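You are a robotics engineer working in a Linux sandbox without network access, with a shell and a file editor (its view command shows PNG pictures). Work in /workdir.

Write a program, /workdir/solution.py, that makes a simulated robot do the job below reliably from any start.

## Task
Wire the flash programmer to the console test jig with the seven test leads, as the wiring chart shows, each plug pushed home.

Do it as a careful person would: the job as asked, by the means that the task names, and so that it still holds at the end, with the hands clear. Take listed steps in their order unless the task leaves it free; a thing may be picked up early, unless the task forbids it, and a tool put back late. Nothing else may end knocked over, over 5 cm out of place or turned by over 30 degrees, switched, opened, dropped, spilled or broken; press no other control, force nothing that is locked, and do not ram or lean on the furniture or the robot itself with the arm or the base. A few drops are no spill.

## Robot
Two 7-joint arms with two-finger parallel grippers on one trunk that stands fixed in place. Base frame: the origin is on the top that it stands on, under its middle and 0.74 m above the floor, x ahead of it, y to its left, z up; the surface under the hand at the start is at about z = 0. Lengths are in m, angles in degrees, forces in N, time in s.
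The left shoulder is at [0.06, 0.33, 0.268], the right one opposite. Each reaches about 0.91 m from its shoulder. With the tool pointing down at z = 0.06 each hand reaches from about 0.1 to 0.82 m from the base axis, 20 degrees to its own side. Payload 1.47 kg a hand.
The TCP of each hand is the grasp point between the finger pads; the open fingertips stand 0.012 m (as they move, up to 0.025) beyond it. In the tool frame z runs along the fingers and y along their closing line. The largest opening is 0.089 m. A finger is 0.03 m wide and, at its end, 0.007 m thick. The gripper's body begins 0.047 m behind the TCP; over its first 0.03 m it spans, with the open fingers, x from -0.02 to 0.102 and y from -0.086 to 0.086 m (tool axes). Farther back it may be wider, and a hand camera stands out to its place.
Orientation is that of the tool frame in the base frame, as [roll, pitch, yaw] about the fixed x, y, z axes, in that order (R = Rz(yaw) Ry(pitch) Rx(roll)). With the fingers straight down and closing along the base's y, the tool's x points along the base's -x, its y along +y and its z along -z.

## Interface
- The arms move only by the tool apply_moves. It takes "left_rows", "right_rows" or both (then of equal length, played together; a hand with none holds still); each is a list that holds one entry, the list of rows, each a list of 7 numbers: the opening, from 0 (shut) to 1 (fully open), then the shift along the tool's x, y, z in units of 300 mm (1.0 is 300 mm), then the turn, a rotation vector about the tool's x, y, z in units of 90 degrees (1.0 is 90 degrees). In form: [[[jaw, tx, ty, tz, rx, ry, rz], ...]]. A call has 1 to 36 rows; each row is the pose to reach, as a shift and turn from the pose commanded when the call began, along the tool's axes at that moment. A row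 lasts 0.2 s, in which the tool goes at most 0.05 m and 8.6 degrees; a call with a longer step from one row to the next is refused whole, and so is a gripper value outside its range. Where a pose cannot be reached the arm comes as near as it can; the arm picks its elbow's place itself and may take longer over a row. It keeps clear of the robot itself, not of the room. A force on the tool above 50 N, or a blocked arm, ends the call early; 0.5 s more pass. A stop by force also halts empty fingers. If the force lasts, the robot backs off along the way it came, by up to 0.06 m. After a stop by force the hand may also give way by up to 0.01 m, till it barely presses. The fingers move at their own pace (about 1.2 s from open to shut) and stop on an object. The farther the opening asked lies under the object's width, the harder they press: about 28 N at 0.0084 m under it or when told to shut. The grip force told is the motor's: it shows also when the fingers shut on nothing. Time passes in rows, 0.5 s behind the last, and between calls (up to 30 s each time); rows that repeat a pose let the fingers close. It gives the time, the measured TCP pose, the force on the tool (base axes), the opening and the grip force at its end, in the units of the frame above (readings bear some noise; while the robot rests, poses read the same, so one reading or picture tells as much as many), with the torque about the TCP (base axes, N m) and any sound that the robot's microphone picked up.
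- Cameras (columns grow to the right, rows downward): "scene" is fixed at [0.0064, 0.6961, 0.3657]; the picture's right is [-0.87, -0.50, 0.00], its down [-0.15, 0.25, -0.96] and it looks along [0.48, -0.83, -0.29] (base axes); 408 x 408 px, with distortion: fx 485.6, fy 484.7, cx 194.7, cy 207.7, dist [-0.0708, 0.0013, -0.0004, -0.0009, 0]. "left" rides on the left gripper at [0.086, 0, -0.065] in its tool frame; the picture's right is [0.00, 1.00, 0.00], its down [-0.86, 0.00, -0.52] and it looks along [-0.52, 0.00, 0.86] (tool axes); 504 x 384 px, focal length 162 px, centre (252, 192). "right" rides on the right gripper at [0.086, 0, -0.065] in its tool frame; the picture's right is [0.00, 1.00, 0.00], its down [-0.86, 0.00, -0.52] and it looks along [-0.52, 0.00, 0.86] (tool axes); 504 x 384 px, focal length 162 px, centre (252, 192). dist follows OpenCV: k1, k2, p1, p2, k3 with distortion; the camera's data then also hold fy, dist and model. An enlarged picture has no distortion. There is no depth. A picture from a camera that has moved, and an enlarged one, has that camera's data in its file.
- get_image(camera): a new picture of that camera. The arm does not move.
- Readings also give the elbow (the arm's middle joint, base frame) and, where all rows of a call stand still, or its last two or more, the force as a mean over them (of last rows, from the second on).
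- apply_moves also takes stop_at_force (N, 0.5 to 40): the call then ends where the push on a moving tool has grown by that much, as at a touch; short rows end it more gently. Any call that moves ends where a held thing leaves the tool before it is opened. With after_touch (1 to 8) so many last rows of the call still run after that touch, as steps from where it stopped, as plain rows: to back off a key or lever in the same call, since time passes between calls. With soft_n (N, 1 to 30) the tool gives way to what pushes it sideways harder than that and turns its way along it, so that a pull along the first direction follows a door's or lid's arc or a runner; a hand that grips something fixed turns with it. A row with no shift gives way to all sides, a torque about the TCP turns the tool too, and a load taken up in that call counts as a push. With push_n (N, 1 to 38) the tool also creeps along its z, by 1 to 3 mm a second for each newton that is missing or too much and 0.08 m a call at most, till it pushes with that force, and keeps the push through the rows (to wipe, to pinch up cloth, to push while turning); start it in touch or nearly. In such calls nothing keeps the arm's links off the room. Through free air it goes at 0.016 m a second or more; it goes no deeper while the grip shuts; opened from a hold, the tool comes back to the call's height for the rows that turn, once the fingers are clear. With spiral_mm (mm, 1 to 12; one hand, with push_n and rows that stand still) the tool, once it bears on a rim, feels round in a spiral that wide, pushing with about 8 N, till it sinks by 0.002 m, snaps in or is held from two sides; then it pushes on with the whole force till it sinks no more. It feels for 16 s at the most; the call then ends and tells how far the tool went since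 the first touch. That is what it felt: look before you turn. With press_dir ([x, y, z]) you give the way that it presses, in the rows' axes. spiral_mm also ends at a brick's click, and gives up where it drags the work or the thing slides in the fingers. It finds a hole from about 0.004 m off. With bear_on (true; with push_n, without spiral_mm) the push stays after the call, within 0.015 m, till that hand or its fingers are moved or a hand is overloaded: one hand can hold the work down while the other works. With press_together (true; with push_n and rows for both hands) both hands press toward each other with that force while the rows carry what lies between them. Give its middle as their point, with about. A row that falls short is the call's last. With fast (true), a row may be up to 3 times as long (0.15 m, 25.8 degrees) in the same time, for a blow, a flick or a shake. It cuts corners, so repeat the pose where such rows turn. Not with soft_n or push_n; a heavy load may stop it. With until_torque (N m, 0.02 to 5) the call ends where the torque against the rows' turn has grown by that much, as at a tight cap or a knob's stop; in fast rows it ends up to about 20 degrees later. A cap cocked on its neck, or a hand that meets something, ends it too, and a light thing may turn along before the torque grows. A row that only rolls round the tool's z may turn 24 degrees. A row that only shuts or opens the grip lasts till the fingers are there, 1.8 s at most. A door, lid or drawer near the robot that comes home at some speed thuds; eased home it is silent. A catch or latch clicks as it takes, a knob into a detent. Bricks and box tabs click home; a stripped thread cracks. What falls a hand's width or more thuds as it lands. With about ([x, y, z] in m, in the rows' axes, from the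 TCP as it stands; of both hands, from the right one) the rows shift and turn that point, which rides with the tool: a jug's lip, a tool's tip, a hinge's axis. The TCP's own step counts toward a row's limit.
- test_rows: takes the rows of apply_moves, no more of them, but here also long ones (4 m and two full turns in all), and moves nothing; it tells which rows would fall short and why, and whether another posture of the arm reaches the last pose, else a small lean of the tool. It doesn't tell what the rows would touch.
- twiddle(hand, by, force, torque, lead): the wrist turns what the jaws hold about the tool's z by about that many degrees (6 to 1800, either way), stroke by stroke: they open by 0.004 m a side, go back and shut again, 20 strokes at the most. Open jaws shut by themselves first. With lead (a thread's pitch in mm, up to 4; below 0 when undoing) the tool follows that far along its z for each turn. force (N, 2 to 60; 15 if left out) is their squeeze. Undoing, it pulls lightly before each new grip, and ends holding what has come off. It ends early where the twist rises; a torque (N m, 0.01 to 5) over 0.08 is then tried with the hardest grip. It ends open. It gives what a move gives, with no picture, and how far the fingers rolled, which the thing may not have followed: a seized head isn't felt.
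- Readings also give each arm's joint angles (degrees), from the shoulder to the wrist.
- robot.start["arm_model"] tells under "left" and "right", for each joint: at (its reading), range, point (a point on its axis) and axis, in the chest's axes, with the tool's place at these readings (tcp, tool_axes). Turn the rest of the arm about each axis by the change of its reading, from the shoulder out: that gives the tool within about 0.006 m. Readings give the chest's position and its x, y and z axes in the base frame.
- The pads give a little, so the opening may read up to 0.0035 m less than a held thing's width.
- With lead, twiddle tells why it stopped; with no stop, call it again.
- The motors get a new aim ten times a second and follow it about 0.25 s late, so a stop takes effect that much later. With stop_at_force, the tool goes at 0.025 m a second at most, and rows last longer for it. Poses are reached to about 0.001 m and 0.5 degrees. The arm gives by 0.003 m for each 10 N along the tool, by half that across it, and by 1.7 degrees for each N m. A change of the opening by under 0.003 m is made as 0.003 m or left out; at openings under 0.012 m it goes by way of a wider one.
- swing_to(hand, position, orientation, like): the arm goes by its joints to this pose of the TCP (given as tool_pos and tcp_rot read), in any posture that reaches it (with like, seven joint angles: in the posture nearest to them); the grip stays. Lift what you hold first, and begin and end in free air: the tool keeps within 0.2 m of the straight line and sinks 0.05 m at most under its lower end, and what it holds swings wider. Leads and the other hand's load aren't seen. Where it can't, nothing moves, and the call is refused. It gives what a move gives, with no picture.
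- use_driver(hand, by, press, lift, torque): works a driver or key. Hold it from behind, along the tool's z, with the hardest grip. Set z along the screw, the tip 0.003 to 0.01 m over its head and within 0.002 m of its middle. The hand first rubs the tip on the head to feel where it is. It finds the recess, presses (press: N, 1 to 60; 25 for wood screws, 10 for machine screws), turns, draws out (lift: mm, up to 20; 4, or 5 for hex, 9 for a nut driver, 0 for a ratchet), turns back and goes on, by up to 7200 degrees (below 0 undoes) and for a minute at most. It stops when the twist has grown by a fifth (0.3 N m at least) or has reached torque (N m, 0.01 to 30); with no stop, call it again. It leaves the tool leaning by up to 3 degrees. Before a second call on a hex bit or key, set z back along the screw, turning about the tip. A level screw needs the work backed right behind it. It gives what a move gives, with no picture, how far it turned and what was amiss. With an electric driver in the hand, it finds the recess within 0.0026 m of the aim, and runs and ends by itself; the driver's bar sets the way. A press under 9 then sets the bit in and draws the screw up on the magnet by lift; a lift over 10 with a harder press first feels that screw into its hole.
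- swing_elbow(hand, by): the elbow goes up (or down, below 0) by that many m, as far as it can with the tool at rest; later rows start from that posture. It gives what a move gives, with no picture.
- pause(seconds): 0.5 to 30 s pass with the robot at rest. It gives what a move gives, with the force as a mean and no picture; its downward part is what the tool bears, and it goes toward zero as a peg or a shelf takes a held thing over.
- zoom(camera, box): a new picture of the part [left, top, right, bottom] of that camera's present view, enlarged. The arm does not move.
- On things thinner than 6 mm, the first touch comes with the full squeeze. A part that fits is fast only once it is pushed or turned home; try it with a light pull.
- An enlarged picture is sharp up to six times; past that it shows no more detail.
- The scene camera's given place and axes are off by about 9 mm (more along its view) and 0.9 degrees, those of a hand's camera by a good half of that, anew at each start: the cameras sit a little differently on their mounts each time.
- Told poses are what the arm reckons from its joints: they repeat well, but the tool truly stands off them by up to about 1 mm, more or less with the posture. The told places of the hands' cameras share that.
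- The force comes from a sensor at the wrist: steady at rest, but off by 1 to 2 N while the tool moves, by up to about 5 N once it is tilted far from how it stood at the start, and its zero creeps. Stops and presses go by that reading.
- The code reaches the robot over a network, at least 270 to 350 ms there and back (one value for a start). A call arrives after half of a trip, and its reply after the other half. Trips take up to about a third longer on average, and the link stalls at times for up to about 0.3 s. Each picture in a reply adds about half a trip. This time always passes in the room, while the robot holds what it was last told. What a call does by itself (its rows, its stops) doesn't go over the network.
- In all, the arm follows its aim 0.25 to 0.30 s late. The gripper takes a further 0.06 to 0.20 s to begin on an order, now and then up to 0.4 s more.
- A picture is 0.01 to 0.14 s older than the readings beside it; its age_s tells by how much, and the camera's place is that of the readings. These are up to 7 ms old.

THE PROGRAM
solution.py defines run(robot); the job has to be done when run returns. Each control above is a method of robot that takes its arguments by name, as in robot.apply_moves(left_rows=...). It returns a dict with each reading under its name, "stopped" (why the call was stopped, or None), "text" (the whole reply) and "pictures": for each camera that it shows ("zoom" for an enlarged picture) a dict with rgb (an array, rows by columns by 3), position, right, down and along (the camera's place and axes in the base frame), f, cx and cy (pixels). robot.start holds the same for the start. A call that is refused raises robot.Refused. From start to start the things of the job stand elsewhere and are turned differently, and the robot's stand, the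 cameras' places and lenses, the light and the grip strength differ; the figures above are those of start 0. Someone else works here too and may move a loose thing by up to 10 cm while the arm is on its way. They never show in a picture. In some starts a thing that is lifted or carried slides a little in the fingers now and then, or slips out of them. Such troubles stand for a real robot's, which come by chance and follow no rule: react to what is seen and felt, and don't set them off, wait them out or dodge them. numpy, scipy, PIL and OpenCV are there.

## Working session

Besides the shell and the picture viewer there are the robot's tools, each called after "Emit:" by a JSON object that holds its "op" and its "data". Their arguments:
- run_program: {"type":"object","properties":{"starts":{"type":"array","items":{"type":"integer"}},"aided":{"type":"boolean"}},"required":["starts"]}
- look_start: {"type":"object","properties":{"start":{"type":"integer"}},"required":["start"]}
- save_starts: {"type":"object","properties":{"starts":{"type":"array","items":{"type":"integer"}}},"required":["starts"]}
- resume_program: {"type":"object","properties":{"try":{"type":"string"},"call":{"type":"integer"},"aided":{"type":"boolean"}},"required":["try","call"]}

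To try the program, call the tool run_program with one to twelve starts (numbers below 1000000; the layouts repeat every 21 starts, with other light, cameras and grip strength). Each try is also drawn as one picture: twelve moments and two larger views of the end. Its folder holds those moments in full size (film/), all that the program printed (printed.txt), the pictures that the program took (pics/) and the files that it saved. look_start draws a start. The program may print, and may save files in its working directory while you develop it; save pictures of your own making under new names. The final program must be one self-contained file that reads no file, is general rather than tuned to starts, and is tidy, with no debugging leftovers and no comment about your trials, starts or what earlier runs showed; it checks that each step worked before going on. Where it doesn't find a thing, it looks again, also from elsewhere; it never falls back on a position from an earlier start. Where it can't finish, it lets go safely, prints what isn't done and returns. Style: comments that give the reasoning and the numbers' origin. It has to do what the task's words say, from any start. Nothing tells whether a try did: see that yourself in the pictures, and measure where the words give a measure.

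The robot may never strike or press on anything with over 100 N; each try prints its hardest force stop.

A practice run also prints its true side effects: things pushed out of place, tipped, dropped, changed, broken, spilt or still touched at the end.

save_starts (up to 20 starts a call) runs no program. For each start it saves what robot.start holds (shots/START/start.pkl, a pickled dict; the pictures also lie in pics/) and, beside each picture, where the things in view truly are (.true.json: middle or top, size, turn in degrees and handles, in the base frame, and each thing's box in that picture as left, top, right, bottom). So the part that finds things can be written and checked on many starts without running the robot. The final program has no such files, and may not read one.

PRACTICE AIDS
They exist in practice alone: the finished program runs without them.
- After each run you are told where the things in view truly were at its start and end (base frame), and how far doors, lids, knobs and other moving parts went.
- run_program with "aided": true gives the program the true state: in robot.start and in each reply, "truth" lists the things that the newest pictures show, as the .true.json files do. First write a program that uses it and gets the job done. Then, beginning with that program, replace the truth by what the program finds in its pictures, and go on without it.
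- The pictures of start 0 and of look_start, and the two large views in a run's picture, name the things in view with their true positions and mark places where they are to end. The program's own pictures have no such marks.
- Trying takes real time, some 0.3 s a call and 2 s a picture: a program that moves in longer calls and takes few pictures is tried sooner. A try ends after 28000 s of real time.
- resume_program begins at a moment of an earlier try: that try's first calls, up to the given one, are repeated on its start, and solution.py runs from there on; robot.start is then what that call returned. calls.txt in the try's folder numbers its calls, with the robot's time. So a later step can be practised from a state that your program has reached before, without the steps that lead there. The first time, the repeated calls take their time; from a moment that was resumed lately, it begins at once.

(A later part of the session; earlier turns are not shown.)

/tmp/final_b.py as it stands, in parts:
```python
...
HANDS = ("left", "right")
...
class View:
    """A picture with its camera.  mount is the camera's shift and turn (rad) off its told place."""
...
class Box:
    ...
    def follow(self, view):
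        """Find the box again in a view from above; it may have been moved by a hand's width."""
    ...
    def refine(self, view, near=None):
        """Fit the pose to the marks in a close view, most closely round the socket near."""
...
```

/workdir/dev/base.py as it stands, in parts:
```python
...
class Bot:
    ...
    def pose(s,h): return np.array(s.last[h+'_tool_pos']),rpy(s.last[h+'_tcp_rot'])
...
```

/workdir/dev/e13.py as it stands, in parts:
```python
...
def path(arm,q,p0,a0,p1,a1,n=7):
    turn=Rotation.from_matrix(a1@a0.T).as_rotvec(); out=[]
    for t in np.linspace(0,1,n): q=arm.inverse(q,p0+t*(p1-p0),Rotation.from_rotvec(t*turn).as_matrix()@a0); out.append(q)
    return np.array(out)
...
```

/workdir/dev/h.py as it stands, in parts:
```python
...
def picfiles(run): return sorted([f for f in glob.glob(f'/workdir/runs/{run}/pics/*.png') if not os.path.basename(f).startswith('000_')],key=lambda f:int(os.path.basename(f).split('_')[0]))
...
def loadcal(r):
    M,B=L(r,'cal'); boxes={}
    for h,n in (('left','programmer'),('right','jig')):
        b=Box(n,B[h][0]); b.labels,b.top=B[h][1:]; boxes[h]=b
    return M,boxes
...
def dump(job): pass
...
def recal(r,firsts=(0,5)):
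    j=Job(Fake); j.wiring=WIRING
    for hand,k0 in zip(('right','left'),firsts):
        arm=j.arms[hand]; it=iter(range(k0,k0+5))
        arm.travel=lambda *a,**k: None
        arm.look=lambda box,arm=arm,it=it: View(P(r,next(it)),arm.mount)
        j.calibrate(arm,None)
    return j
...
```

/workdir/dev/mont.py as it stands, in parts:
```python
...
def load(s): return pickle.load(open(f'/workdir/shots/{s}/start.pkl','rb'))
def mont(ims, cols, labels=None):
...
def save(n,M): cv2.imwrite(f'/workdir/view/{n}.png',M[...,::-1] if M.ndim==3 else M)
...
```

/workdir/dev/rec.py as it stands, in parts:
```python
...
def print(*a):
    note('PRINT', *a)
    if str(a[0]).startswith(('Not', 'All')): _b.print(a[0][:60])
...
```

```bash
cd /workdir && cat parts/30_box.py; cat dev/h.py dev/fin.py; ls runs | tail -30
```

```text
# ---------------------------------------------------------------- boxes

# Brightness of a socket against the distance from its middle (mm): a bright ring on the
# dark programmer, a black one on the cream jig, each round a dark hole.
RING_RADII = [0, 2.0, 2.2, 3.6, 3.8, 6.9, 7.1]
RING_SHADES = {"programmer": [0, 0, 0.5, 0.5, 1, 1, 0.15], "jig": [0.1, 0.1, 0.6, 0.6, 0, 0, 1]}
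FACE_STEP = 0.00025         # pixel size of a rectified front face
TOP_STEP = 0.001            # and of a rectified top
# A socket's marks, each as far behind and over its mouth: its ring, and its name on the face and on the top.
RING, FACE_NAME, TOP_NAME = (0.0, 0.0), (0.0, 0.0148), (0.010, BOX_TOP - SOCKET_Z)


def ring_template(name, step, half=0.0085):
    offsets = span(half, step) * 1000
    shades = np.interp(np.hypot(*np.meshgrid(offsets, offsets)), RING_RADII, RING_SHADES[name])
    return cv2.GaussianBlur(shades.astype(np.float32), (0, 0), 1.5)


class Box:
    """The programmer or the jig.  pose is x, y of its middle socket and the yaw in which plugs go in."""

    def __init__(self, name, pose):
        self.name, self.pose = name, np.array(pose, float)
        self.labels, self.top = {}, None

    @property
    def yaw(self):
        return self.pose[2]

    @property
    def inward(self):
        return heading(self.yaw)

    @property
    def rightward(self):
        return heading(self.yaw - 90)

    def socket(self, index):
        """The mouth of a socket, counted from the left."""
        return at_height(self.pose, SOCKET_Z) + (index - SOCKETS // 2) * SOCKET_PITCH * self.rightward

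    def distance(self, points):
        """From points to the box, as seen from above."""
        offsets = points - at_height(self.pose, 0) - self.inward * BOX_DEPTH / 2
        return np.hypot(np.maximum(np.abs(offsets @ self.inward) - BOX_DEPTH / 2, 0),
                        np.maximum(np.abs(offsets @ self.rightward) - BOX_HALF_LENGTH, 0))

    def spot(self, index, mark):
        """Where a mark of a socket is."""
        return self.socket(index) + mark[0] * self.inward + mark[1] * UP

    def around(self, index, mark, half_width, half_height):
        """A lattice on the face or the top, round a mark."""
        down = -self.inward if mark == TOP_NAME else -UP
        return lattice(self.spot(index, mark), self.rightward, down,
                       span(half_width, FACE_STEP), span(half_height, FACE_STEP))

    def top_strip(self, margin=0.0):
        """The front of the top, which repeats the sockets' names in large letters."""
        return lattice(self.spot(SOCKETS // 2, TOP_NAME), self.rightward, -self.inward,
                       span(0.106 + margin, TOP_STEP), span(0.010 + margin, TOP_STEP))

    def memorise(self, views):
        """Keep the looks of the lettering.  Plugs never hide it, so the box can be found again by it."""
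        def merged(points):
            patches = [np.where(view.shows(points), view.grey(points), np.nan) for view in views
                       if view.shows(points).mean() > 0.7]
            # Leaning to the brighter pictures drops the black fingers, which hide a part in some.
            ranked = np.sort(np.nan_to_num([patch / np.nanmedian(patch) for patch in patches]), axis=0)
            return ranked[-2].astype(np.float32)

        self.labels = {mark: [merged(self.around(index, mark, 0.013, half_height)) for index in range(SOCKETS)]
                       for mark, half_height in ((FACE_NAME, 0.006), (TOP_NAME, 0.007))}
        self.top = merged(self.top_strip())

    def sight(self, view, templates, mark, reach=0.012):
        """(socket, mark, pixel) for each socket whose template is in plain view."""
        sightings = []
        for index, template in enumerate(templates):
            half_height, half_width = (np.array(template.shape) - 1) / 2 * FACE_STEP + reach
            points = self.around(index, mark, half_width, half_height)
            score, offset = best_match(view.grey(points), template)
            point = self.spot(index, mark) + offset @ (points[[0, 1], [1, 0]] - points[0, 0])
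            if score > 0.8:
                sightings.append((index, mark, view.project(point)))
        return sightings

    def sight_rings(self, view, reach=0.012):
        return self.sight(view, [ring_template(self.name, FACE_STEP)] * SOCKETS, RING, reach)

    def misses(self, view, sightings):
        """How far, in pixels, the sightings lie from where this pose puts them."""
        return np.array([view.project(self.spot(index, mark)) - pixel for index, mark, pixel in sightings])

    def follow(self, view):
        """Find the box again in a view from above; it may have been moved by a hand's width."""
        def lettering(image):
            return cv2.GaussianBlur(image, (0, 0), 1) - cv2.GaussianBlur(image, (0, 0), 4)

        def search(turn, reach):
            guess = Box(self.name, self.pose + [0, 0, turn])
            points = guess.top_strip(reach)
            # What is hidden is replaced by a faint chequer, which matches nothing.
            chequer = np.indices(points.shape[:2], np.float32).sum(0) % 2
            image = np.where(view.shows(points) & ~view.behind_fingers(points), lettering(view.grey(points)), chequer)
            score, (right, down) = best_match(image, lettering(self.top)[3:-3])
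            guess.pose[:2] += (right * guess.rightward - down * guess.inward)[:2] * TOP_STEP
            return score, guess.pose

        score, pose = max((search(turn, 0.012) for turn in span(3, 0.5)), key=lambda entry: entry[0])
        note('follow', self.name, score, pose - self.pose)
        if score < 0.58:        # in its place the lettering scores 0.65 and more
            far_score, far_pose = max((search(turn, 0.13) for turn in span(36, 1.5)), key=lambda entry: entry[0])
            note('MOVED?', self.name, far_score, far_pose - self.pose)
            pose = far_pose if far_score > max(0.55, score + 0.1) else self.pose
        self.pose = pose

    def standing_out(self, view, index):
        """From straight above: how well a plug's outline fits in front of a socket, and how far it is from home.

        Only sharp edges count, so neither the plug's colour nor the soft shadows under it matter.
        """
        def edges(image):
            slopes = np.gradient(np.atleast_3d(cv2.GaussianBlur(image.astype(np.float32), (0, 0), 1.2)), axis=(0, 1))
            return np.tanh(np.dstack([np.linalg.norm(slope, axis=2) for slope in slopes]) / 8) ** 2

        out, across = np.arange(0.008, 0.052, FACE_STEP), span(0.011, FACE_STEP)
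        widening = 1 + 0.09 * abs(index - SOCKETS // 2)         # the outer plugs show a flank as well
        image = edges(view.sample(lattice(self.socket(index), widening * self.rightward, -self.inward, across, out)))
        # Half widths of body, cone and cable against the distance from the box's face, in mm.
        outline = np.interp(out * 1000, [24, 24.2, 34, 34.2], [5.7, 3.4, 2.1, 1.6])
        score, (_, down) = best_match(image, edges(40 * (np.abs(across) * 1000 < outline[:, None]))[12:-44, 8:-8])
        return score, (down + (44 - 12) / 2) * FACE_STEP

    def sight_marks(self, view):
        """The empty sockets and the sockets' names that a close view shows."""
        sightings = self.sight_rings(view)
        for mark, labels in self.labels.items():
            # The jig's numbers are narrow; cut to size, more of them show beside and between the fingers.
            sightings += self.sight(view, [label[:, 32:-32] if self.name == "jig" else label for label in labels], mark)
        return sightings

    def refine(self, view, near=None):
        """Fit the pose to the marks in a close view, most closely round the socket near."""
        # The rings all look alike, so only the names tell if the box has been moved along by whole sockets.
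        poses = [self.pose + count * SOCKET_PITCH * self.rightward for count in (0, -1, 1, -2, 2, -3, 3)]
        options = []
        for pose in poses:
            self.pose = pose
            options.append((pose, self.sight_marks(view)))
        self.pose, sightings = max(options, key=lambda option: len(option[1]))

        def fitted(weights):    # the last entry holds the yaw where few sockets show
            return least_squares(lambda pose: np.r_[(Box(self.name, pose).misses(view, sightings) * weights).ravel(),
                                                    0.3 * (pose[2] - self.yaw)], self.pose, x_scale=[1e-3, 1e-3, 0.3])

        while len(sightings) >= 2:
            errors = np.linalg.norm(fitted(1).fun[:-1].reshape(-1, 2), axis=1)
            if errors.max() < 2:
                weights = 1 if near is None else [[1 / np.hypot(1, index - near)] for index, _, _ in sightings]
                self.pose = fitted(weights).x
                return
            del sightings[errors.argmax()]
        raise Trouble(f"the {self.name} is not where it was")


def find_box(view, name):
    """Find a row of seven sockets anywhere in a picture: the box, and the sightings of its rings.

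    The picture is laid on upright planes at several distances, where rings come out round; as
    their height is known, each ring found gives a place on the bench.
    """
    step, rings = 0.0006, []
    template = ring_template(name, step)
    for x in np.arange(0.10, 0.38, 0.015) + view.position[0]:
        plane = lattice([x, view.position[1], SOCKET_Z], heading(-90), -UP, span(0.33, step), span(0.02, step))
        scores = cv2.matchTemplate(view.grey(plane), template, cv2.TM_CCOEFF_NORMED)
        for row, column in np.argwhere((scores > 0.55) & (scores == ndimage.maximum_filter(scores, 15))):
            point = plane[row + len(template) // 2, column + len(template) // 2]
            rings.append((scores[row, column], view.on_level(view.project(point), SOCKET_Z)))
    kept = []
    for score, point in sorted(rings, key=lambda ring: -ring[0]):
        if all(np.linalg.norm(point - other) > 0.006 for _, other in kept):
            kept.append((score, point))
    scores, points = np.array([score for score, _ in kept]), np.array([point for _, point in kept])
    best_score, best = 0.7, None
    for left in points:
        for right in points:
            yaw = wrap(bearing(right - left) + 90)
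            # Before the camera is corrected the row's length may be off by a tenth and more.
            if abs(yaw) < 35 and abs(np.linalg.norm(right - left) / (SOCKETS - 1) / SOCKET_PITCH - 1) < 0.15:
                near = np.linalg.norm(np.linspace(left, right, SOCKETS)[:, None] - points, axis=2) < 0.003
                row = (near * scores).max(1)
                if row.min() > 0 and row.mean() > best_score:
                    best_score, best = row.mean(), points[(near * scores).argmax(1)]
    if best is None:
        raise Trouble(f"the {name} was not found")
    box = Box(name, [*best.mean(0)[:2], wrap(bearing(best[-1] - best[0]) + 90)])
    return box, [(index, RING, pixel) for index, pixel in enumerate(view.project(best))]


def fit_mount(box, mount, shots):
    """Fit the box's pose and the camera's mount to the rings of several (picture, sightings).

    Returns both and the scatter in pixels.  A weak pull towards the told mount, which is good to
    some 5 mm and 0.01 rad, settles what few pictures leave open.
    """
    def misses(values):
        guess = Box(box.name, values[:3])
        parts = [guess.misses(View(picture, values[3:]), sightings).ravel() for picture, sightings in shots]
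        return np.concatenate(parts + [values[3:6] / 0.008, values[6:] / 0.012])

    fit = least_squares(misses, np.r_[box.pose, mount], loss="soft_l1", x_scale=[1e-3, 1e-3, 0.3] + [2e-3] * 6)
    return fit.x[:3], fit.x[3:], np.percentile(np.abs(fit.fun[:-6]), 85)


import sys,glob,json,pickle,os,re,time
sys.path.insert(0,'/workdir/dev')
from mont import mont,save
import numpy as np, cv2
np.set_printoptions(precision=4,suppress=True,linewidth=200)
def note(*a):
    if os.environ.get('NOTE'): print(*a)
for _f in sorted(glob.glob('/workdir/parts/*.py')): exec(compile(open(_f).read(),_f,'exec'))
def L(run,n): return pickle.load(open(f'/workdir/runs/{run}/{n}.pkl','rb'))
def picfiles(run): return sorted([f for f in glob.glob(f'/workdir/runs/{run}/pics/*.png') if not os.path.basename(f).startswith('000_')],key=lambda f:int(os.path.basename(f).split('_')[0]))
def P(run,k):
    f=picfiles(run)[k]; d=json.load(open(f[:-4]+'.json')); d['rgb']=np.ascontiguousarray(cv2.imread(f)[...,::-1]); return d
def arr(s): return np.array([float(x) for x in s.replace(',',' ').split()])
def cal(run):
    out={}
    for l in open(f'/workdir/runs/{run}/log.txt'):
        if l.startswith('CAL'):
            a=re.findall(r'\[([^\]]*)\]',l); out[l.split()[1]]=(arr(a[0]),arr(a[1]))
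    return out
def loadcal(r):
    M,B=L(r,'cal'); boxes={}
    for h,n in (('left','programmer'),('right','jig')):
        b=Box(n,B[h][0]); b.labels,b.top=B[h][1:]; boxes[h]=b
    return M,boxes
RGB=dict(red=(255,0,0),orange=(255,140,0),yellow=(255,255,0),green=(0,200,0),blue=(0,80,255),black=(0,0,0),white=(255,255,255))
def drawbench(b,ends,raw=False,flip=True):
    im=np.full(b.points.shape,128.)
    for c in COLOURS: im+=b.shares[c][...,None]*(np.array(RGB[c])-128)
    im=np.clip(im,0,255).astype(np.uint8)
    if raw:
        im=b.views[0].sample(b.points)
        if len(b.views)>1: im=np.where(b.points[...,1:2]>0,im,b.views[1].sample(b.points))
        im=np.ascontiguousarray(im)
    px=lambda p: tuple(int(x) for x in np.round((p-b.points[0,0])[1::-1]/MAP_STEP))
    for e in ends:
        for p in e.path[:45:2]: cv2.circle(im,px(p),1,(255,0,255),-1)
        cv2.circle(im,px(e.position),14,(255,0,255) if e.seen else (0,255,255),1); cv2.line(im,px(e.position),px(e.position+0.035*heading(e.yaw)),(0,255,255),1)
    return np.ascontiguousarray(im[::-1,::-1]) if flip else im
def dump(job): pass
WIRING={'black': {'left': 0, 'right': 2}, 'red': {'left': 1, 'right': 0}, 'orange': {'left': 2, 'right': 4}, 'yellow': {'left': 3, 'right': 1}, 'green': {'left': 4, 'right': 6}, 'blue': {'left': 5, 'right': 3}, 'white': {'left': 6, 'right': 5}}
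class Fake:
    start=pickle.load(open('/workdir/shots/0/start.pkl','rb'))
    class Refused(Exception): pass
def mkjob(r,k=0):
    j=Job(Fake); M,j.boxes=loadcal(r); j.wiring=WIRING
    for h in HANDS: j.arms[h].mount=M[h]
    D=L(r,'surveys'); d=D[k]; j.home=d['home']; j.failures=d['failures']; j.troubles.update(d.get('troubles',{}))
    for h in HANDS: j.boxes[h].pose=d['poses'][h]
    k0=k
    while D[k0].get('n',2)==3: k0-=1
    pic=D[k0]['pic']; views=[View(P(r,pic),M['left']),View(P(r,pic+1),M['right'])]
    for h,v in zip(HANDS,views): j.arms[h].bench_colour=np.median(v.rgb,axis=(0,1))
    if k0!=k: views.append(View(P(r,d['pic']+1),M['left' if sum(p[1] for p in d['poses'].values())>0 else 'right']))
    j.map_bench(views)
    return j
def pics_of(run,box):
    return [(int(l.split()[2]),l.split()[3]) for l in open(f'/workdir/runs/{run}/log.txt') if ' pic ' in l and str(list(box)) in l]
def recal(r,firsts=(0,5)):
    j=Job(Fake); j.wiring=WIRING
    for hand,k0 in zip(('right','left'),firsts):
        arm=j.arms[hand]; it=iter(range(k0,k0+5))
        arm.travel=lambda *a,**k: None
        arm.look=lambda box,arm=arm,it=it: View(P(r,next(it)),arm.mount)
        j.calibrate(arm,None)
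    return j
def resurvey(j,r,k,third=True):
    views=[View(P(r,k),j.arms['left'].mount),View(P(r,k+1),j.arms['right'].mount)]
    for h,v in zip(HANDS,views): j.boxes[h].follow(v); j.arms[h].bench_colour=np.median(v.rgb,axis=(0,1))
    if third: views.append(View(P(r,k+2),j.arms['left' if sum(b.pose[1] for b in j.boxes.values())>0 else 'right'].mount))
    j.map_bench(views)
from dev.h import *
ims=[]
for d in sorted(glob.glob(f'runs/{sys.argv[1]}*')):
    r=d[5:]; fs=picfiles(r); row=[]
    for k in (-4,-2):
        im=P(r,k)['rgb']; h,w=im.shape[:2]
        row.append(cv2.resize(im[::-1,::-1][int(h*.36):int(h*.80),int(w*.06):int(w*.94)],(420,160),interpolation=cv2.INTER_AREA))
    im=np.ascontiguousarray(np.hstack(row)); cv2.putText(im,r[9:],(2,155),0,0.6,(255,0,255),2); ims.append(im)
while len(ims)%2: ims.append(ims[0]*0)
cv2.imwrite('view/a.png',np.vstack([np.hstack(ims[i:i+2]) for i in range(0,len(ims),2)])[...,::-1])
023_start180
023_start182
023_start183
023_start184
023_start187
030_start1011
030_start1029
030_start1043
030_start1056
030_start1057
030_start1058
030_start1063
030_start1069
030_start1088
030_start1089
030_start1103
030_start173
031_start1103
032_start2000
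032_start2001
032_start2002
032_start2003
032_start2004
032_start2005
032_start2006
032_start2007
032_start2008
032_start2009
032_start2010
032_start2011
```

```bash
cd /workdir && cat runs/032_start2010/printed.txt; ls runs/032_start2010; cat > /tmp/l.py <<'E'
from dev.h import *
r=sys.argv[1]; n=int(sys.argv[2])
fs=picfiles(r)
for k in range(len(fs)-n,len(fs)):
    d=json.load(open(fs[k][:-4]+'.json')); print(k,os.path.basename(fs[k]),round(d['f']),np.round(d['position'],3))
E
python /tmp/l.py 032_start2010 36 2>&1 || PYTHONPATH=. python /tmp/l.py 032_start2010 36; cat dev/mont.py
```

```text
Trying again: the plug did not snap into the programmer
The blue plug does not look quite home in the jig.
Trying again: the plug did not snap into the jig
Laying the blue plug down where it is: the lead in the right hand did not come along
The blue plug does not look quite home in the jig.
Trying again: the right fingers shut to 0.0 mm
The blue plug does not look quite home in the jig.
Not home: blue in the jig
calls.txt
film
film.png
pics
printed.txt
solution.py
69 404_zoom.png 249 [0.311 0.237 0.378]
70 405_zoom.png 249 [ 0.309 -0.233  0.367]
71 407_zoom.png 486 [ 0.217 -0.042  0.161]
72 414_zoom.png 324 [ 0.271 -0.009  0.151]
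73 425_zoom.png 249 [0.309 0.232 0.367]
74 426_zoom.png 249 [ 0.312 -0.237  0.378]
75 430_zoom.png 486 [0.149 0.052 0.159]
76 437_zoom.png 324 [0.276 0.13  0.152]
77 450_zoom.png 249 [0.312 0.237 0.378]
78 452_zoom.png 272 [0.392 0.156 0.2  ]
79 454_zoom.png 324 [0.323 0.156 0.175]
80 458_zoom.png 249 [ 0.308 -0.232  0.367]
81 460_zoom.png 272 [ 0.381 -0.109  0.199]
82 462_zoom.png 324 [ 0.311 -0.103  0.174]
83 467_zoom.png 324 [ 0.264 -0.098  0.151]
84 485_zoom.png 249 [0.309 0.233 0.367]
85 487_zoom.png 272 [0.391 0.156 0.2  ]
86 489_zoom.png 324 [0.322 0.156 0.174]
87 492_zoom.png 249 [ 0.312 -0.237  0.377]
88 494_zoom.png 272 [ 0.381 -0.108  0.2  ]
89 496_zoom.png 324 [ 0.311 -0.104  0.174]
90 499_zoom.png 249 [0.311 0.236 0.378]
91 500_zoom.png 249 [ 0.311 -0.237  0.378]
92 502_zoom.png 249 [0.309 0.026 0.376]
93 505_zoom.png 486 [ 0.335 -0.022  0.158]
94 510_zoom.png 249 [0.311 0.237 0.378]
95 512_zoom.png 272 [0.39  0.154 0.2  ]
96 515_zoom.png 324 [0.322 0.157 0.174]
97 518_zoom.png 249 [ 0.311 -0.237  0.378]
98 520_zoom.png 272 [ 0.381 -0.109  0.198]
99 522_zoom.png 324 [ 0.311 -0.104  0.174]
100 525_zoom.png 249 [0.312 0.237 0.379]
101 526_zoom.png 249 [ 0.312 -0.238  0.378]
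102 528_zoom.png 249 [0.308 0.026 0.375]
103 531_zoom.png 249 [0.233 0.027 0.306]
104 534_zoom.png 249 [0.334 0.025 0.265]
import pickle, numpy as np, cv2, sys
def load(s): return pickle.load(open(f'/workdir/shots/{s}/start.pkl','rb'))
def mont(ims, cols, labels=None):
    h=max(i.shape[0] for i in ims); w=max(i.shape[1] for i in ims)
    rows=(len(ims)+cols-1)//cols
    M=np.zeros((rows*h,cols*w,3),np.uint8)
    for k,i in enumerate(ims):
        i=i.copy()
        if labels: cv2.putText(i,str(labels[k]),(5,20),0,0.7,(255,0,255),2)
        M[k//cols*h:k//cols*h+i.shape[0],k%cols*w:k%cols*w+i.shape[1]]=i
    return M
def save(n,M): cv2.imwrite(f'/workdir/view/{n}.png',M[...,::-1] if M.ndim==3 else M)
if __name__=='__main__':
  for cam in ['scene','left','right']:
    for a in (0,12):
        ss=list(range(a,a+12))
        save(f'{cam}{a}',mont([load(s)['pictures'][cam]['rgb'] for s in ss],4,ss))
```

```bash
cd /workdir && cat parts/50_bench.py
```

```text
# ---------------------------------------------------------------- leads

# The spread between a lead's brightest and darkest channel, as a part of the bench's brightness.
CHROMAS = {"red": 0.7, "orange": 0.8, "yellow": 0.85, "green": 0.36, "blue": 0.5}
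LINK = 0.006                # spacing of the points of a traced lead
LEAD_LINKS = round((CABLE_LENGTH - 2 * CONE_END) / LINK)
MAP_STEP = 0.001
# Corners of a plug's body and of the cone behind it; the body's edges are rounded off a little.
PLUG_PARTS = [np.array([[x, y * half, z * half] for x, half in ends for y in (-1, 1) for z in (-1, 1)])
              for ends in ([(BODY_HALF_LENGTH, 0.0052), (-BODY_HALF_LENGTH, 0.0052)],
                           [(-BODY_HALF_LENGTH, 0.004), (CONE_END, 0.0024)])]


def bare_bench(rgb, visible, close):
    """The colour of the bench under a top view, and where things much bulkier than a plug lie on it.

    Leads are thin, so the median of a window is the bare bench there, with its light and shade.
    """
    filled = np.where(visible[..., None], rgb, np.median(rgb[visible][::7], axis=0).astype(np.uint8))
    if close:       # the hand's own shadow would pass for a bulky thing
        return cv2.medianBlur(rgb, 41).astype(np.float32) + 1, np.zeros_like(visible)
    coarse = cv2.resize(cv2.medianBlur(filled[::4, ::4].copy(), 33), rgb.shape[1::-1])
    ratio = (filled + np.float32(1)) / (coarse + np.float32(1))
    _, saturation, value = cv2.split(cv2.cvtColor(ratio, cv2.COLOR_RGB2HSV))
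    unlike = ((saturation > 0.2) | (value < 0.6) | (value > 1.2)).astype(np.uint8)
    unlike = cv2.morphologyEx(unlike, cv2.MORPH_CLOSE, np.ones((3, 3)))
    cores, _ = ndimage.label(ndimage.uniform_filter(unlike.astype(np.float32), 35) > 0.8)
    bulky = (cores > 0) & (np.bincount(cores.ravel())[cores] > 100)
    bulky = ndimage.maximum_filter(bulky, 39)
    filled[bulky] = coarse[bulky]
    return cv2.medianBlur(filled, 45).astype(np.float32) + 1, bulky


def colour_shares(rgb, bench):
    """How much of each pixel each lead's colour fills, from 0 to 1.

    Dividing by the bench's colour takes out the light, soft shadows and the camera's colour cast.
    """
    ratio = (rgb + np.float32(1)) / bench
    # A saturated channel is brighter than it reads; left so, it would tint white against the colour cast.
    ratio += np.clip((rgb - np.float32(235)) / 15, 0, 1) * (ratio.max(2, keepdims=True) - ratio)
    hue, saturation, value = cv2.split(cv2.cvtColor(ratio, cv2.COLOR_RGB2HSV))
    chroma = np.clip((saturation - 0.1) / 0.12, 0, 1) * saturation * value      # faint tints are the camera's grain
    nearest = nearest_hue(hue)
    shares = {colour: (nearest == index) * (np.abs(wrap(hue - known)) < 25) * chroma / CHROMAS[colour]
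              for index, (colour, known) in enumerate(HUES.items())}
    plain = np.clip((0.2 - saturation * value) / 0.1, 0, 1)
    # The top of a black plug may shine as brightly as the bench, but its rim stays dark.
    shares["black"] = cv2.morphologyEx(plain * (0.85 - value) / 0.45, cv2.MORPH_CLOSE,
                                       cv2.getStructuringElement(cv2.MORPH_ELLIPSE, (9, 9))) * plain * (value < 1)
    # White is 1.4 times as bright as the bench, unless the camera saturates first.
    shares["white"] = plain * (ratio.min(2) - 1.04) / np.clip(250 / bench.mean(2) - 1.04, 0.15, 0.36)
    return {colour: np.clip(share, 0, 1).astype(np.float32) for colour, share in shares.items()}


def looks_like(colour, rgb, bench):
    """Whether pixels of a held plug go with a lead's colour.

    Between the fingers white is down to 0.35 of the bench's brightness, and black to 0.18.
    """
    pixels = rgb.reshape(-1, 3)
    lit = np.median(pixels[pixels.max(1) >= np.median(pixels.max(1))], axis=0)
    hue, saturation, value = cv2.cvtColor((lit / bench).astype(np.float32)[None, None], cv2.COLOR_RGB2HSV)[0, 0]
    note('colour', hue, saturation, value)
    if colour in HUES:
        return saturation > 0.22 and colour in (COLOURS[nearest_hue(hue - 4)], COLOURS[nearest_hue(hue + 4)])
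    return saturation < 0.6 and (value > 0.2 if colour == "white" else value < 0.33)


def patch(position, yaw, back, front, half_width, step=0.002):
    """Points of a rectangle that lies along yaw, for one pose or many; the points are the last axis but one."""
    along, across = np.reshape(np.meshgrid(np.arange(back, front + 1e-6, step), span(half_width, step)), (2, -1, 1))
    return position[..., None, :] + along * heading(yaw)[..., None, :] + across * heading(yaw + 90)[..., None, :]


def thick_parts(clearance):
    """A map of the middles of what is thicker than two cables side by side."""
    return (ndimage.distance_transform_edt(clearance == 0) * MAP_STEP > 0.0042).astype(np.float32)


@dataclass
class End:
    """A loose end of a lead.  path runs from its plug's middle along the lead; yaw is where the pin points."""
    colour: str
    path: np.ndarray
    yaw: float
    seen: bool

    @property
    def position(self):
        return self.path[0]


class Bench:
    """A part of the bench as seen from above, laid out from pictures: rows run along x, columns along y.

    Of two views the nearer counts.  A third one goes before them, so that cables which hang in the air show unbroken.
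    """

    def __init__(self, views, boxes, middle, half_depth, half_width):
        self.views, self.boxes = views, boxes
        self.points = lattice(at_height(middle, PLUG_HALF_WIDTH), heading(90), heading(0),
                              span(half_width, MAP_STEP), span(half_depth, MAP_STEP))
        self.shares = {colour: np.zeros(self.points.shape[:2], np.float32) for colour in COLOURS}
        self.bulky = np.zeros(self.points.shape[:2], bool)
        nearest = np.full(self.points.shape[:2], np.inf)
        self.source = np.zeros(self.points.shape[:2], np.uint8)
        for number, view in enumerate(views):
            rgb, visible = view.sample(self.points), self.open_to(view)
            bench, bulky = bare_bench(rgb, visible, close=view.position[2] < 0.2)
            distance = np.where(visible, apart(self.points, view.position) * (number < 2), np.inf)
            for colour, share in colour_shares(rgb, bench).items():
                self.shares[colour] = np.where(distance < nearest, share * ~bulky, self.shares[colour])
            self.bulky = np.where(distance < nearest, bulky, self.bulky)
            self.source[distance < nearest] = number
            nearest = np.minimum(nearest, distance)

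    def open_to(self, view):
        """Where the picture shows the bench itself, not a box, what stands behind the boxes, or the robot."""
        clear = view.shows(self.points) & ~view.behind_fingers(self.points)
        for foot, radius in ROBOT_FEET:
            clear &= apart(self.points, foot) > radius
        for box in self.boxes.values():
            clear &= self.points[..., 0] < box.pose[0] + BOX_DEPTH
            clear &= box.distance(self.points - 0.02 * box.inward) > 0.018      # the deep shade at its ends
            for height in (0, BOX_TOP):
                clear &= box.distance(self.points + (view.position - self.points) * height / view.position[2]) > 0.002
        return clear

    def at(self, image, points):
        """An image of the map's size, read at points."""
        cells = (points - self.points[0, 0]) / MAP_STEP
        return ndimage.map_coordinates(image, [cells[..., 0], cells[..., 1]], order=1)

    def plugs(self, colour):
        """(score, middle, yaw) of what looks like a loose plug of this colour, the best first."""
        share = self.shares[colour]
        thick = ndimage.uniform_filter(share, 9)
        smooth = ndimage.gaussian_filter(share, 4)
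        near = ndimage.maximum_filter(share, 5)
        yaws = np.arange(0.0, 360, 6)[:, None]
        found = []
        for cell in np.argwhere((thick > 0.45) & (smooth == ndimage.maximum_filter(smooth, 15))):
            middles = patch(self.points[tuple(cell)], yaws[:, 0], -0.010, 0.010, 0.002)

            def mean(image, back, front, half_width, aside=0.0):
                points = patch(middles + aside * heading(yaws + 90), yaws, back, front, half_width)
                return self.at(image, points).mean(-1)

            # A body with bare flanks and front, a cone behind it and then the cable.
            scores = (mean(share, -0.011, 0.011, 0.004) - mean(share, 0.015, 0.021, 0.006) / 2
                      - mean(share, -0.012, 0.012, 0, 0.010) / 2 - mean(share, -0.012, 0.012, 0, -0.010) / 2
                      + (mean(share, -0.020, -0.014, 0.002) + mean(near, -0.045, -0.027, 0) - 2) / 4)
            best = np.unravel_index(scores.argmax(), scores.shape)
            found.append((scores[best], middles[best], yaws[best[0], 0]))
        kept = []
        for entry in sorted(found, key=lambda entry: -entry[0]):
            if entry[0] > 0.25 and all(apart(entry[1], other[1]) > 0.011 for other in kept):
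                kept.append(entry)
        return kept

    def trace(self, colour, start, yaw):
        """Follow a cable from the middle of its plug: the points, and how clearly it shows at each.

        A beam search keeps many ways open, so it bridges the stretches that other leads hide.
        """
        ridge = np.clip(2 * (self.shares[colour] - ndimage.uniform_filter(self.shares[colour], 15)), 0, 1)
        ridge = ndimage.gaussian_filter(ridge, 0.7)
        turns = np.array([0.0, -6, 6, -15, 15, -28, 28])
        paths = (start - np.arange(4)[:, None] * LINK * heading(yaw))[None]
        ways, totals = np.array([yaw + 180.0]), np.zeros(1)
        while paths.shape[1] <= LEAD_LINKS:
            new_ways = ways[:, None] + turns
            steps = LINK * heading(new_ways)
            ends = paths[:, -1:] + steps
            # Going back over the same stretch gains nothing.
            fresh = apart(ends[:, :1], paths[:, :-2:2]).min(1, keepdims=True) > 1.3 * LINK
            new_totals = (totals[:, None] + fresh * (self.at(ridge, ends) + self.at(ridge, ends - steps / 2))
                          - (turns / 30) ** 2).ravel()
            order = np.argsort(-new_totals)
            states = np.round(np.column_stack([ends.reshape(-1, 3)[:, :2] / 0.002, new_ways.ravel() / 12]))[order]
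            chosen = order[np.sort(np.unique(states @ [1e6, 1e3, 1], return_index=True)[1])[:120]]
            paths = np.concatenate([paths[chosen // len(turns)], ends.reshape(-1, 1, 3)[chosen]], axis=1)
            ways, totals = new_ways.ravel()[chosen], new_totals[chosen]
        return paths[0], self.at(self.shares[colour], paths[0])

    def as_mapped(self, point):
        """Where a point above the bench appears in this map."""
        view = self.views[self.at(self.source, point[None])[0]]
        return view.on_level(view.project(point), PLUG_HALF_WIDTH)

    def loose_ends(self, colour, plugged):
        """The loose ends of a lead; plugged lists (middle, yaw) of those of its plugs that sit in a socket."""
        plugged = [(self.as_mapped(middle), yaw) for middle, yaw in plugged]
        plugs = [plug for plug in self.plugs(colour) if all(apart(plug[1], middle) > 0.02 for middle, _ in plugged)][:7]
        rated = []
        for score, middle, yaw in plugs:
            path, strength = self.trace(colour, middle, yaw)
            shown = np.mean(strength[4:40] > 0.25)
            # A true plug has a cable that leads away from it, best of all to the other plug.
            meets = any(apart(path[-1], other[-2]) < 0.05 < apart(middle, other[-2]) for other in plugs + plugged)
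            note('   cand', colour, score, middle, yaw, shown, meets)
            if shown > 0.4 and apart(path[:40][strength[:40] > 0.25], middle).max() > 0.09:
                rated.append((score + shown / 2 + meets / 2, End(colour, path, yaw, True)))
        ends = [end for _, end in sorted(rated, key=lambda entry: -entry[0])][:2 - len(plugged)]
        if len(ends) + len(plugged) == 1:
            # A hidden plug is traced from the other one; past the last that shows, the cable runs straight on.
            path, _ = self.trace(colour, *(plugged[0] if plugged else (ends[0].position, ends[0].yaw)))
            ends.append(End(colour, path[::-1], bearing(path[-1] - path[-3]), False))
        return ends

    def fit_plug(self, colour, middle, yaw):
        """Refine a plug's middle and yaw by laying its outline, as this camera sees it, over its colour."""
        view, share, fine = self.views[0], self.shares[colour], 4
        window = lattice(view.on_level(view.project(middle), PLUG_HALF_WIDTH), heading(90), heading(0),
                         span(0.036, MAP_STEP / fine), span(0.036, MAP_STEP / fine))
        gain = self.at(share, window) - 0.4

        def loss(change):
            mask = np.zeros(gain.shape, np.uint8)
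            axes = Rotation.from_euler("z", yaw + 3 * change[2], degrees=True)
            for part in PLUG_PARTS:
                pixels = view.project(middle + at_height(change, 0) / 1000 + axes.apply(part))
                seen = view.on_level(pixels, PLUG_HALF_WIDTH)
                corners = np.round((seen - window[0, 0])[:, 1::-1] / MAP_STEP * fine * 16).astype(np.int32)
                cv2.fillConvexPoly(mask, cv2.convexHull(corners), 255, cv2.LINE_AA, 4)
            return -np.sum(mask * gain)

        options = {"initial_simplex": np.vstack([np.zeros(3), 2 * np.eye(3)]), "maxfev": 150}
        change = minimize(loss, np.zeros(3), method="Nelder-Mead", options=options).x
        return middle + at_height(change, 0) / 1000, yaw + 3 * change[2]

    def fit_cable(self, colour, point, yaw):
        """The nearest straight stretch of cable as long as a finger is wide: strength, middle and yaw."""
        yaws = yaw + span(30, 3)[:, None]
        middles = point + span(0.012, 0.0005)[:, None] * heading(yaw + 90)
        stretches = patch(middles, yaws, -FINGER_HALF_WIDTH, FINGER_HALF_WIDTH, 0)
        scores = self.at(ndimage.gaussian_filter(self.shares[colour], 1), stretches).mean(-1)
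        turn, shift = np.unravel_index(scores.argmax(), scores.shape)
        return scores.max(), middles[shift], yaws[turn, 0]

    def way_in(self, colour, middle, yaw):
        """How far ahead of their place on a plug the fingers best come down.

        Sliding into place from there, they push off a lead that lies across the plug.  Also returns whether
        they would still come down on such a lead, and whether something thicker than a cable lies in their way.
        """
        clearance = self.clearance(colour, np.array([middle + PIN_TIP * heading(yaw), middle - 0.045 * heading(yaw)]))
        along, across = np.arange(-0.04, 0.05, 0.001), span(0.023, 0.001)
        points = lattice(middle, heading(yaw + 90), heading(yaw), across, along)
        taken = self.at(clearance, points) < MAP_STEP / 10
        crossed = taken[:, np.abs(across) < 0.0015].any(1)
        if colour in HUES:      # in the hand's shadow a white lead shows only as a break in the plug's own colour
            own = self.at(self.shares[colour], points[:, np.abs(across) < 0.0015]).max(1)
            crossed |= (own < 0.1) & (-0.019 < along) & (along < 0.008)
        between = crossed | taken[:, np.abs(across) < PLUG_OPENING / 2].any(1)

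        def beside_fingers(shifts, margin):
            return np.abs(along + GRIP_BACK - shifts) < FINGER_HALF_WIDTH + margin

        ahead, covered = 0.0, (beside_fingers(0, 0) & crossed).any()
        if covered:
            shifts = np.arange(-7, 18) * 0.002
            landings = beside_fingers(shifts[:, None], 0.003)
            barred = (landings & crossed).any(1)
            costs = barred + 0.002 * (landings & between).sum(1) + np.abs(shifts)
            ahead, covered = shifts[costs.argmin()], barred.all()
        swept = points[beside_fingers(ahead / 2, abs(ahead) / 2 + 0.003)]
        return ahead, covered, self.at(thick_parts(clearance), swept).max() > 0.5

    def clearance(self, colour, own):
        """A map of the distance to the nearest other thing; near the points own, that colour does not count."""
        mine = np.zeros(self.points.shape[:2], np.uint8)
        cells = np.round((own - self.points[0, 0])[:, 1::-1] / MAP_STEP).astype(np.int32)
        cv2.polylines(mine, [cells], False, 1, 22)
        taken = self.bulky.copy()
        for other, share in self.shares.items():
            blobs, _ = ndimage.label(share > 0.4, np.ones((3, 3)))
            if other in HUES:
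                taken |= (blobs > 0) & ~((other == colour) & (mine > 0))
            else:
                # Shadows and glints keep close to the lead; another lead also shows farther off.
                reach = np.bincount(blobs[mine == 0], minlength=blobs.max() + 1)
                taken |= (blobs > 0) & (reach[blobs] > 25) & ~((other == colour) & (mine > 0))
        return ndimage.distance_transform_edt(~taken) * MAP_STEP
```

```bash
cd /workdir && cat > dev/pv.py <<'E'
from dev.h import *
r=sys.argv[1]; ks=[int(a) for a in sys.argv[3:]]
save('a',mont([np.ascontiguousarray(P(r,k)['rgb'][::-1,::-1]) for k in ks],int(sys.argv[2]),ks))
E
cp /tmp/l.py dev/pl.py; python -m dev.pv 032_start2010 4 81 82 83 88 89 91 92 93 98 99 102 104; sed -n 465,483p runs/032_start2010/calls.txt | cut -c1-260
```

```text
465 1247.0 s swing_to
466 1248.1 s zoom
467 1248.8 s zoom
468 1254.2 s apply_moves
469 1254.5 s zoom
470 1257.1 s swing_to
471 1263.9 s apply_moves
472 1264.3 s zoom
473 1266.1 s swing_to
474 1272.0 s apply_moves
475 1272.4 s zoom
476 1274.9 s swing_to
```

View /workdir/view/a.png

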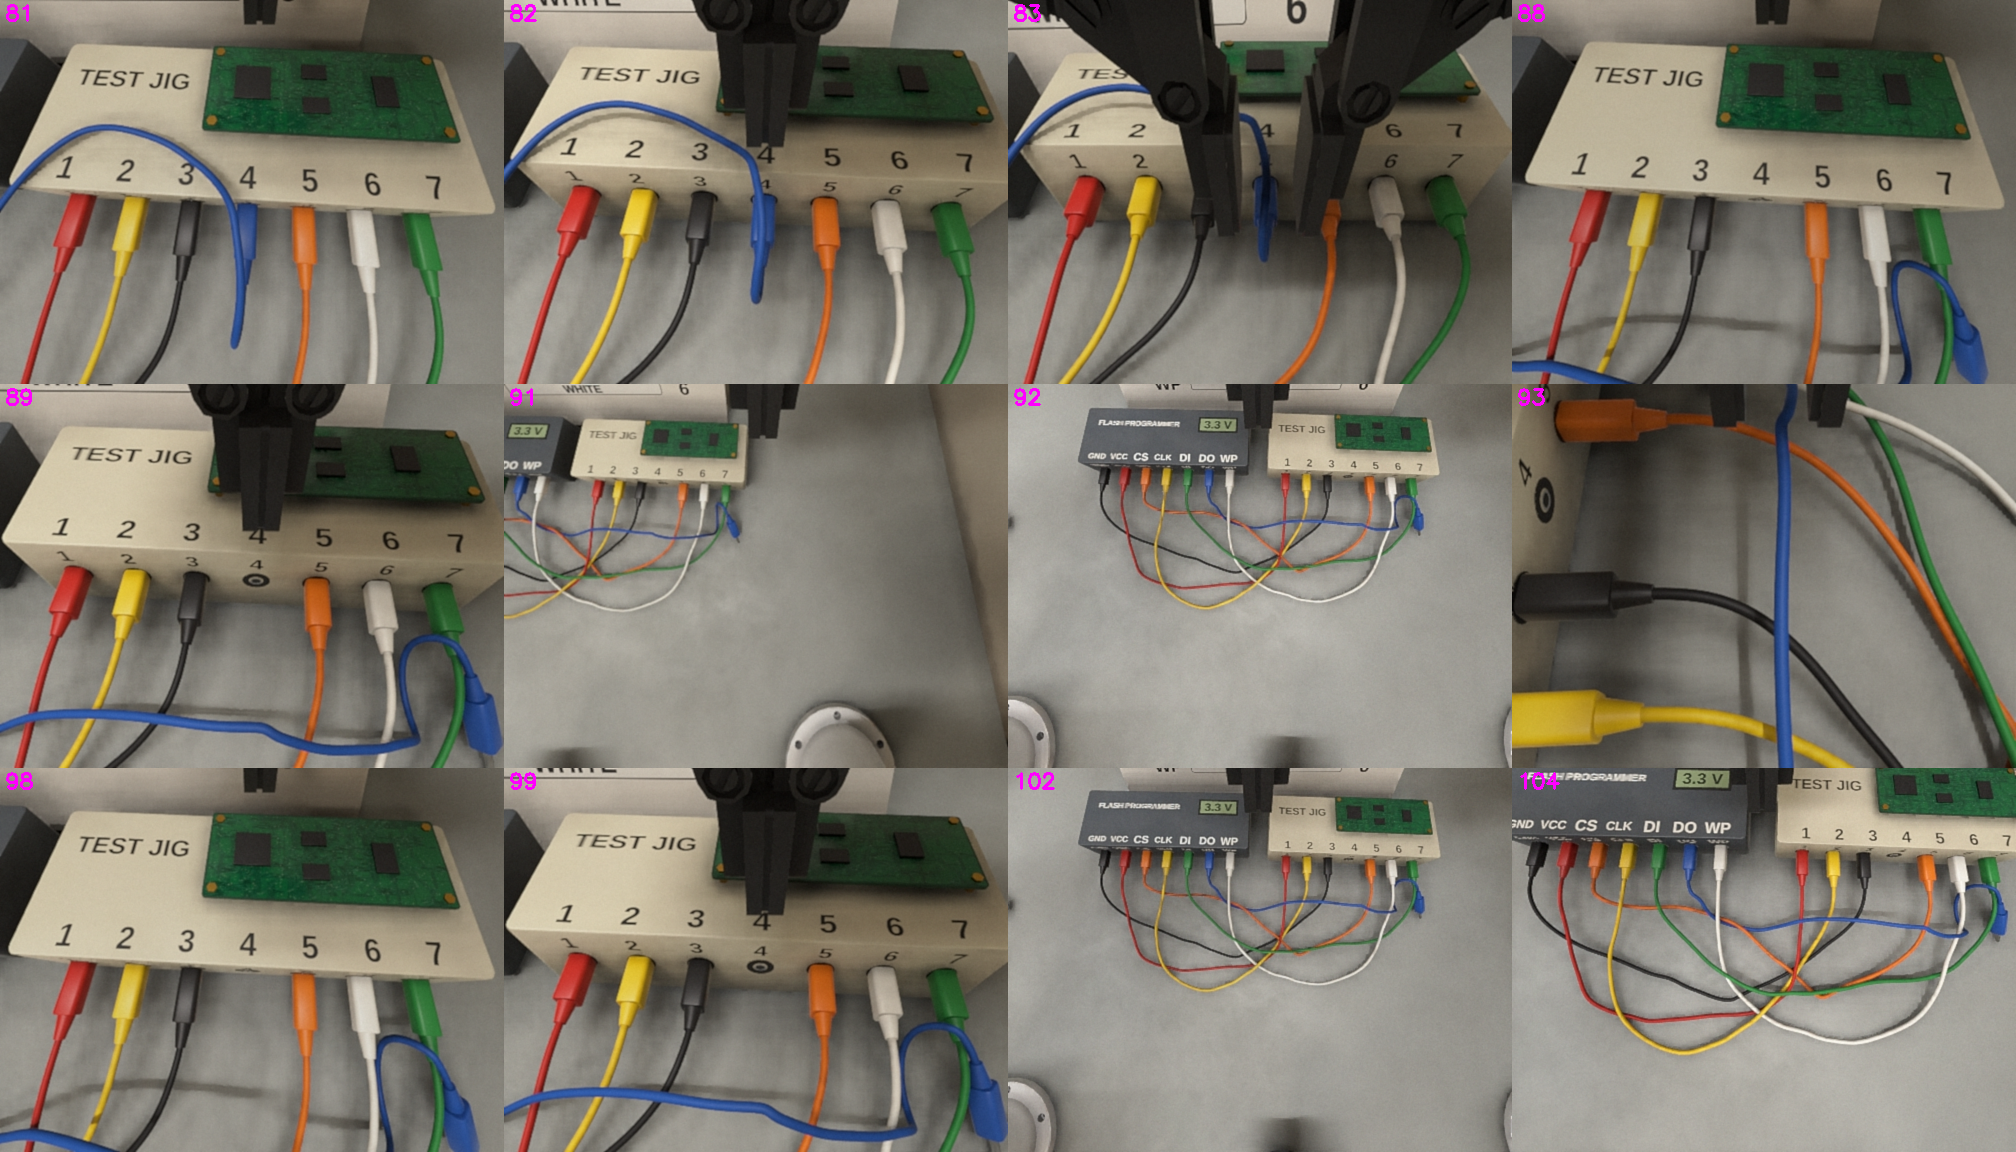

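```bash
cd /workdir && cat runs/032_start2001/printed.txt; python -m dev.pl 032_start2001 200 | awk '$3!=249' | tr '\n' ';' | sed 's/_zoom.png//g' | cut -c1-6000
```

```text
Trying again: another lead is in the way at the orange plug
Trying again: the lead in the left hand did not come along
Trying again: the plug did not snap into the programmer
The red plug does not look quite home in the programmer.
The yellow plug does not look quite home in the programmer.
The red plug does not look quite home in the programmer.
The red plug does not look quite home in the programmer.
Trying again: the plug did not snap into the programmer
The red plug does not look quite home in the programmer.
Trying again: the plug did not snap into the programmer
The red plug does not look quite home in the programmer.
Trying again: the plug did not snap into the programmer
The red plug does not look quite home in the programmer.
The red plug does not look quite home in the programmer.
Not home: red in the programmer
-53 481 324 [ 0.29  -0.119  0.174];-52 486 324 [0.275 0.156 0.152];-51 500 324 [0.274 0.217 0.152];-49 513 272 [0.39  0.155 0.2  ];-48 515 324 [0.322 0.156 0.175];-46 521 272 [ 0.359 -0.122  0.199];-45 523 324 [ 0.289 -0.119  0.174];-44 528 324 [0.274 0.216 0.152];-42 553 272 [0.392 0.156 0.199];-41 555 324 [0.322 0.156 0.175];-39 560 272 [ 0.359 -0.122  0.199];-38 562 324 [ 0.29  -0.12   0.174];-37 567 324 [0.276 0.219 0.151];-35 594 272 [0.393 0.155 0.199];-34 596 324 [0.323 0.158 0.174];-32 601 272 [ 0.36  -0.122  0.2  ];-31 603 324 [ 0.29  -0.119  0.174];-28 610 486 [0.29  0.214 0.16 ];-27 616 324 [0.278 0.221 0.151];-25 636 272 [0.392 0.155 0.199];-24 639 324 [0.323 0.158 0.175];-22 644 272 [ 0.359 -0.121  0.199];-21 646 324 [ 0.29  -0.12   0.175];-18 652 486 [0.335 0.255 0.16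 ];-17 658 324 [0.279 0.221 0.152];-15 679 272 [0.393 0.154 0.2  ];-14 681 324 [0.323 0.158 0.175];-12 686 272 [ 0.36  -0.122  0.2  ];-11 688 324 [ 0.29  -0.12   0.174];-8 694 486 [0.305 0.244 0.16 ];-7 700 324 [0.28  0.222 0.152];-5 716 272 [0.394 0.154 0.2  ];-4 718 324 [0.324 0.157 0.174];-2 723 272 [ 0.36  -0.122  0.199];-1 725 324 [ 0.29  -0.119  0.174];0 005 243 [ 0.255 -0.136  0.192];1 007 324 [ 0.24  -0.111  0.132];2 009 324 [ 0.289 -0.114  0.164];3 012 324 [ 0.307 -0.043  0.158];4 014 324 [ 0.239 -0.147  0.184];5 018 243 [0.258 0.135 0.192];6 020 324 [0.264 0.16  0.132];7 023 324 [0.314 0.161 0.165];8 025 324 [0.336 0.093 0.158];9 028 324 [0.271 0.183 0.185];10 032 324 [0.348 0.055 0.296];13 038 486 [0.328 0.135 0.161];16 051 486 [ 0.324 -0.104  0.16 ];17 060 324 [ 0.243 -0.144  0.151];20 079 486 [0.365 0.076 0.16 ];21 087 324 [0.274 0.245 0.152];24 104 486 [0.295 0.166 0.16 ];27 112 486 [ 0.251 -0.044  0.16 ];30 123 486 [ 0.296 -0.001  0.16 ];33 134 486 [0.336 0.11  0.159];34 141 324 [ 0.246 -0.083  0.152];37 157 486 [0.274 0.209 0.16 ];38 164 324 [0.274 0.095 0.151];41 181 486 [ 0.318 -0.117  0.159];42 187 324 [ 0.243 -0.113  0.15 ];45 203 486 [0.258 0.07  0.159];46 210 324 [0.274 0.184 0.152];49 227 486 [0.26  0.161 0.16 ];50 234 324 [0.274 0.066 0.152];53 254 486 [ 0.248 -0.152  0.159];54 260 324 [ 0.241 -0.173  0.152];57 280 486 [0.232 0.258 0.16 ];58 286 324 [0.274 0.155 0.151];61 304 486 [ 0.222 -0.062  0.158];62 310 324 [ 0.246 -0.053  0.151];65 327 486 [0.195 0.158 0.16 ];66 334 324 [0.274 0.215 0.152];69 357 486 [0.229 0.174 0.16 ];70 363 324 [0.277 0.217 0.151];73 382 486 [ 0.21  -0.069  0.158];74 389 324 [ 0.247 -0.024  0.152];77 406 486 [0.158 0.227 0.159];80 419 486 [0.193 0.078 0.159];81 426 324 [0.275 0.127 0.151];84 443 486 [ 0.204 -0.043  0.16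 ];87 452 486 [ 0.168 -0.044  0.161];88 458 324 [ 0.24  -0.204  0.15 ];90 472 272 [0.391 0.155 0.199];91 474 324 [0.321 0.156 0.175];93 479 272 [ 0.359 -0.121  0.2  ];94 481 324 [ 0.29  -0.119  0.174];95 486 324 [0.275 0.156 0.152];96 500 324 [0.274 0.217 0.152];98 513 272 [0.39  0.155 0.2  ];99 515 324 [0.322 0.156 0.175];101 521 272 [ 0.359 -0.122  0.199];102 523 324 [ 0.289 -0.119  0.174];103 528 324 [0.274 0.216 0.152];105 553 272 [0.392 0.156 0.199];106 555 324 [0.322 0.156 0.175];108 560 272 [ 0.359 -0.122  0.199];109 562 324 [ 0.29  -0.12   0.174];110 567 324 [0.276 0.219 0.151];112 594 272 [0.393 0.155 0.199];113 596 324 [0.323 0.158 0.174];115 601 272 [ 0.36  -0.122  0.2  ];116 603 324 [ 0.29  -0.119  0.174];119 610 486 [0.29  0.214 0.16 ];120 616 324 [0.278 0.221 0.151];122 636 272 [0.392 0.155 0.199];123 639 324 [0.323 0.158 0.175];125 644 272 [ 0.359 -0.121  0.199];126 646 324 [ 0.29  -0.12   0.175];129 652 486 [0.335 0.255 0.16 ];130 658 324 [0.279 0.221 0.152];132 679 272 [0.393 0.154 0.2  ];133 681 324 [0.323 0.158 0.175];135 686 272 [ 0.36  -0.122  0.2  ];136 688 324 [ 0.29  -0.12   0.174];139 694 486 [0.305 0.244 0.16 ];140 700 324 [0.28  0.222 0.152];142 716 272 [0.394 0.154 0.2  ];143 718 324 [0.324 0.157 0.174];145 723 272 [ 0.36  -0.122  0.199];146 725 324 [ 0.29  -0.119  0.174];
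```

```bash
cd /workdir && cat > dev/insp.py <<'E'
# gather all inspections (top view, front view, box) of the runs into one pickle
from dev.h import *
from multiprocessing import Pool
def one(r):
    try:
        fs=picfiles(r); F=[round(json.load(open(f[:-4]+'.json'))['f']) for f in fs]
        if os.path.exists(f'runs/{r}/cal.pkl'):
            M,boxes=loadcal(r)
        else:
            j=recal(r); M={h:j.arms[h].mount for h in HANDS}; boxes=j.boxes
        out=[]; n=0
        for k,f in enumerate(F):
            if f==272:
                h=HANDS[n%2]; n+=1; b=boxes[h]
                b.follow(View(P(r,k-1),M[h])); b.follow(View(P(r,k),M[h])); b.refine(View(P(r,k+1),M[h]))
                out.append((r,k,h,b.pose.copy(),M[h]))
        return out
    except Exception as e:
        print(r,e); return []
if __name__=='__main__':
    rs=[d[5:] for p in sys.argv[1:] for d in sorted(glob.glob(f'runs/{p}*'))]
    with Pool(os.cpu_count()) as p: res=sum(p.map(one,rs),[])
    pickle.dump(res,open('/tmp/insp.pkl','wb')); print(len(res))
E
nproc; time python -m dev.insp 021 022 023 030 032
```

```text
2
021_start112 the jig was not found
118
real	1m15.005s
user	2m16.517s
sys	0m4.405s
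```

```bash
cd /workdir && python -m dev.pv 032_start2001 4 21 38 46 58 66 70 81 90 91 103 106 113 120 130 142 143
```

```text
(no output)
```

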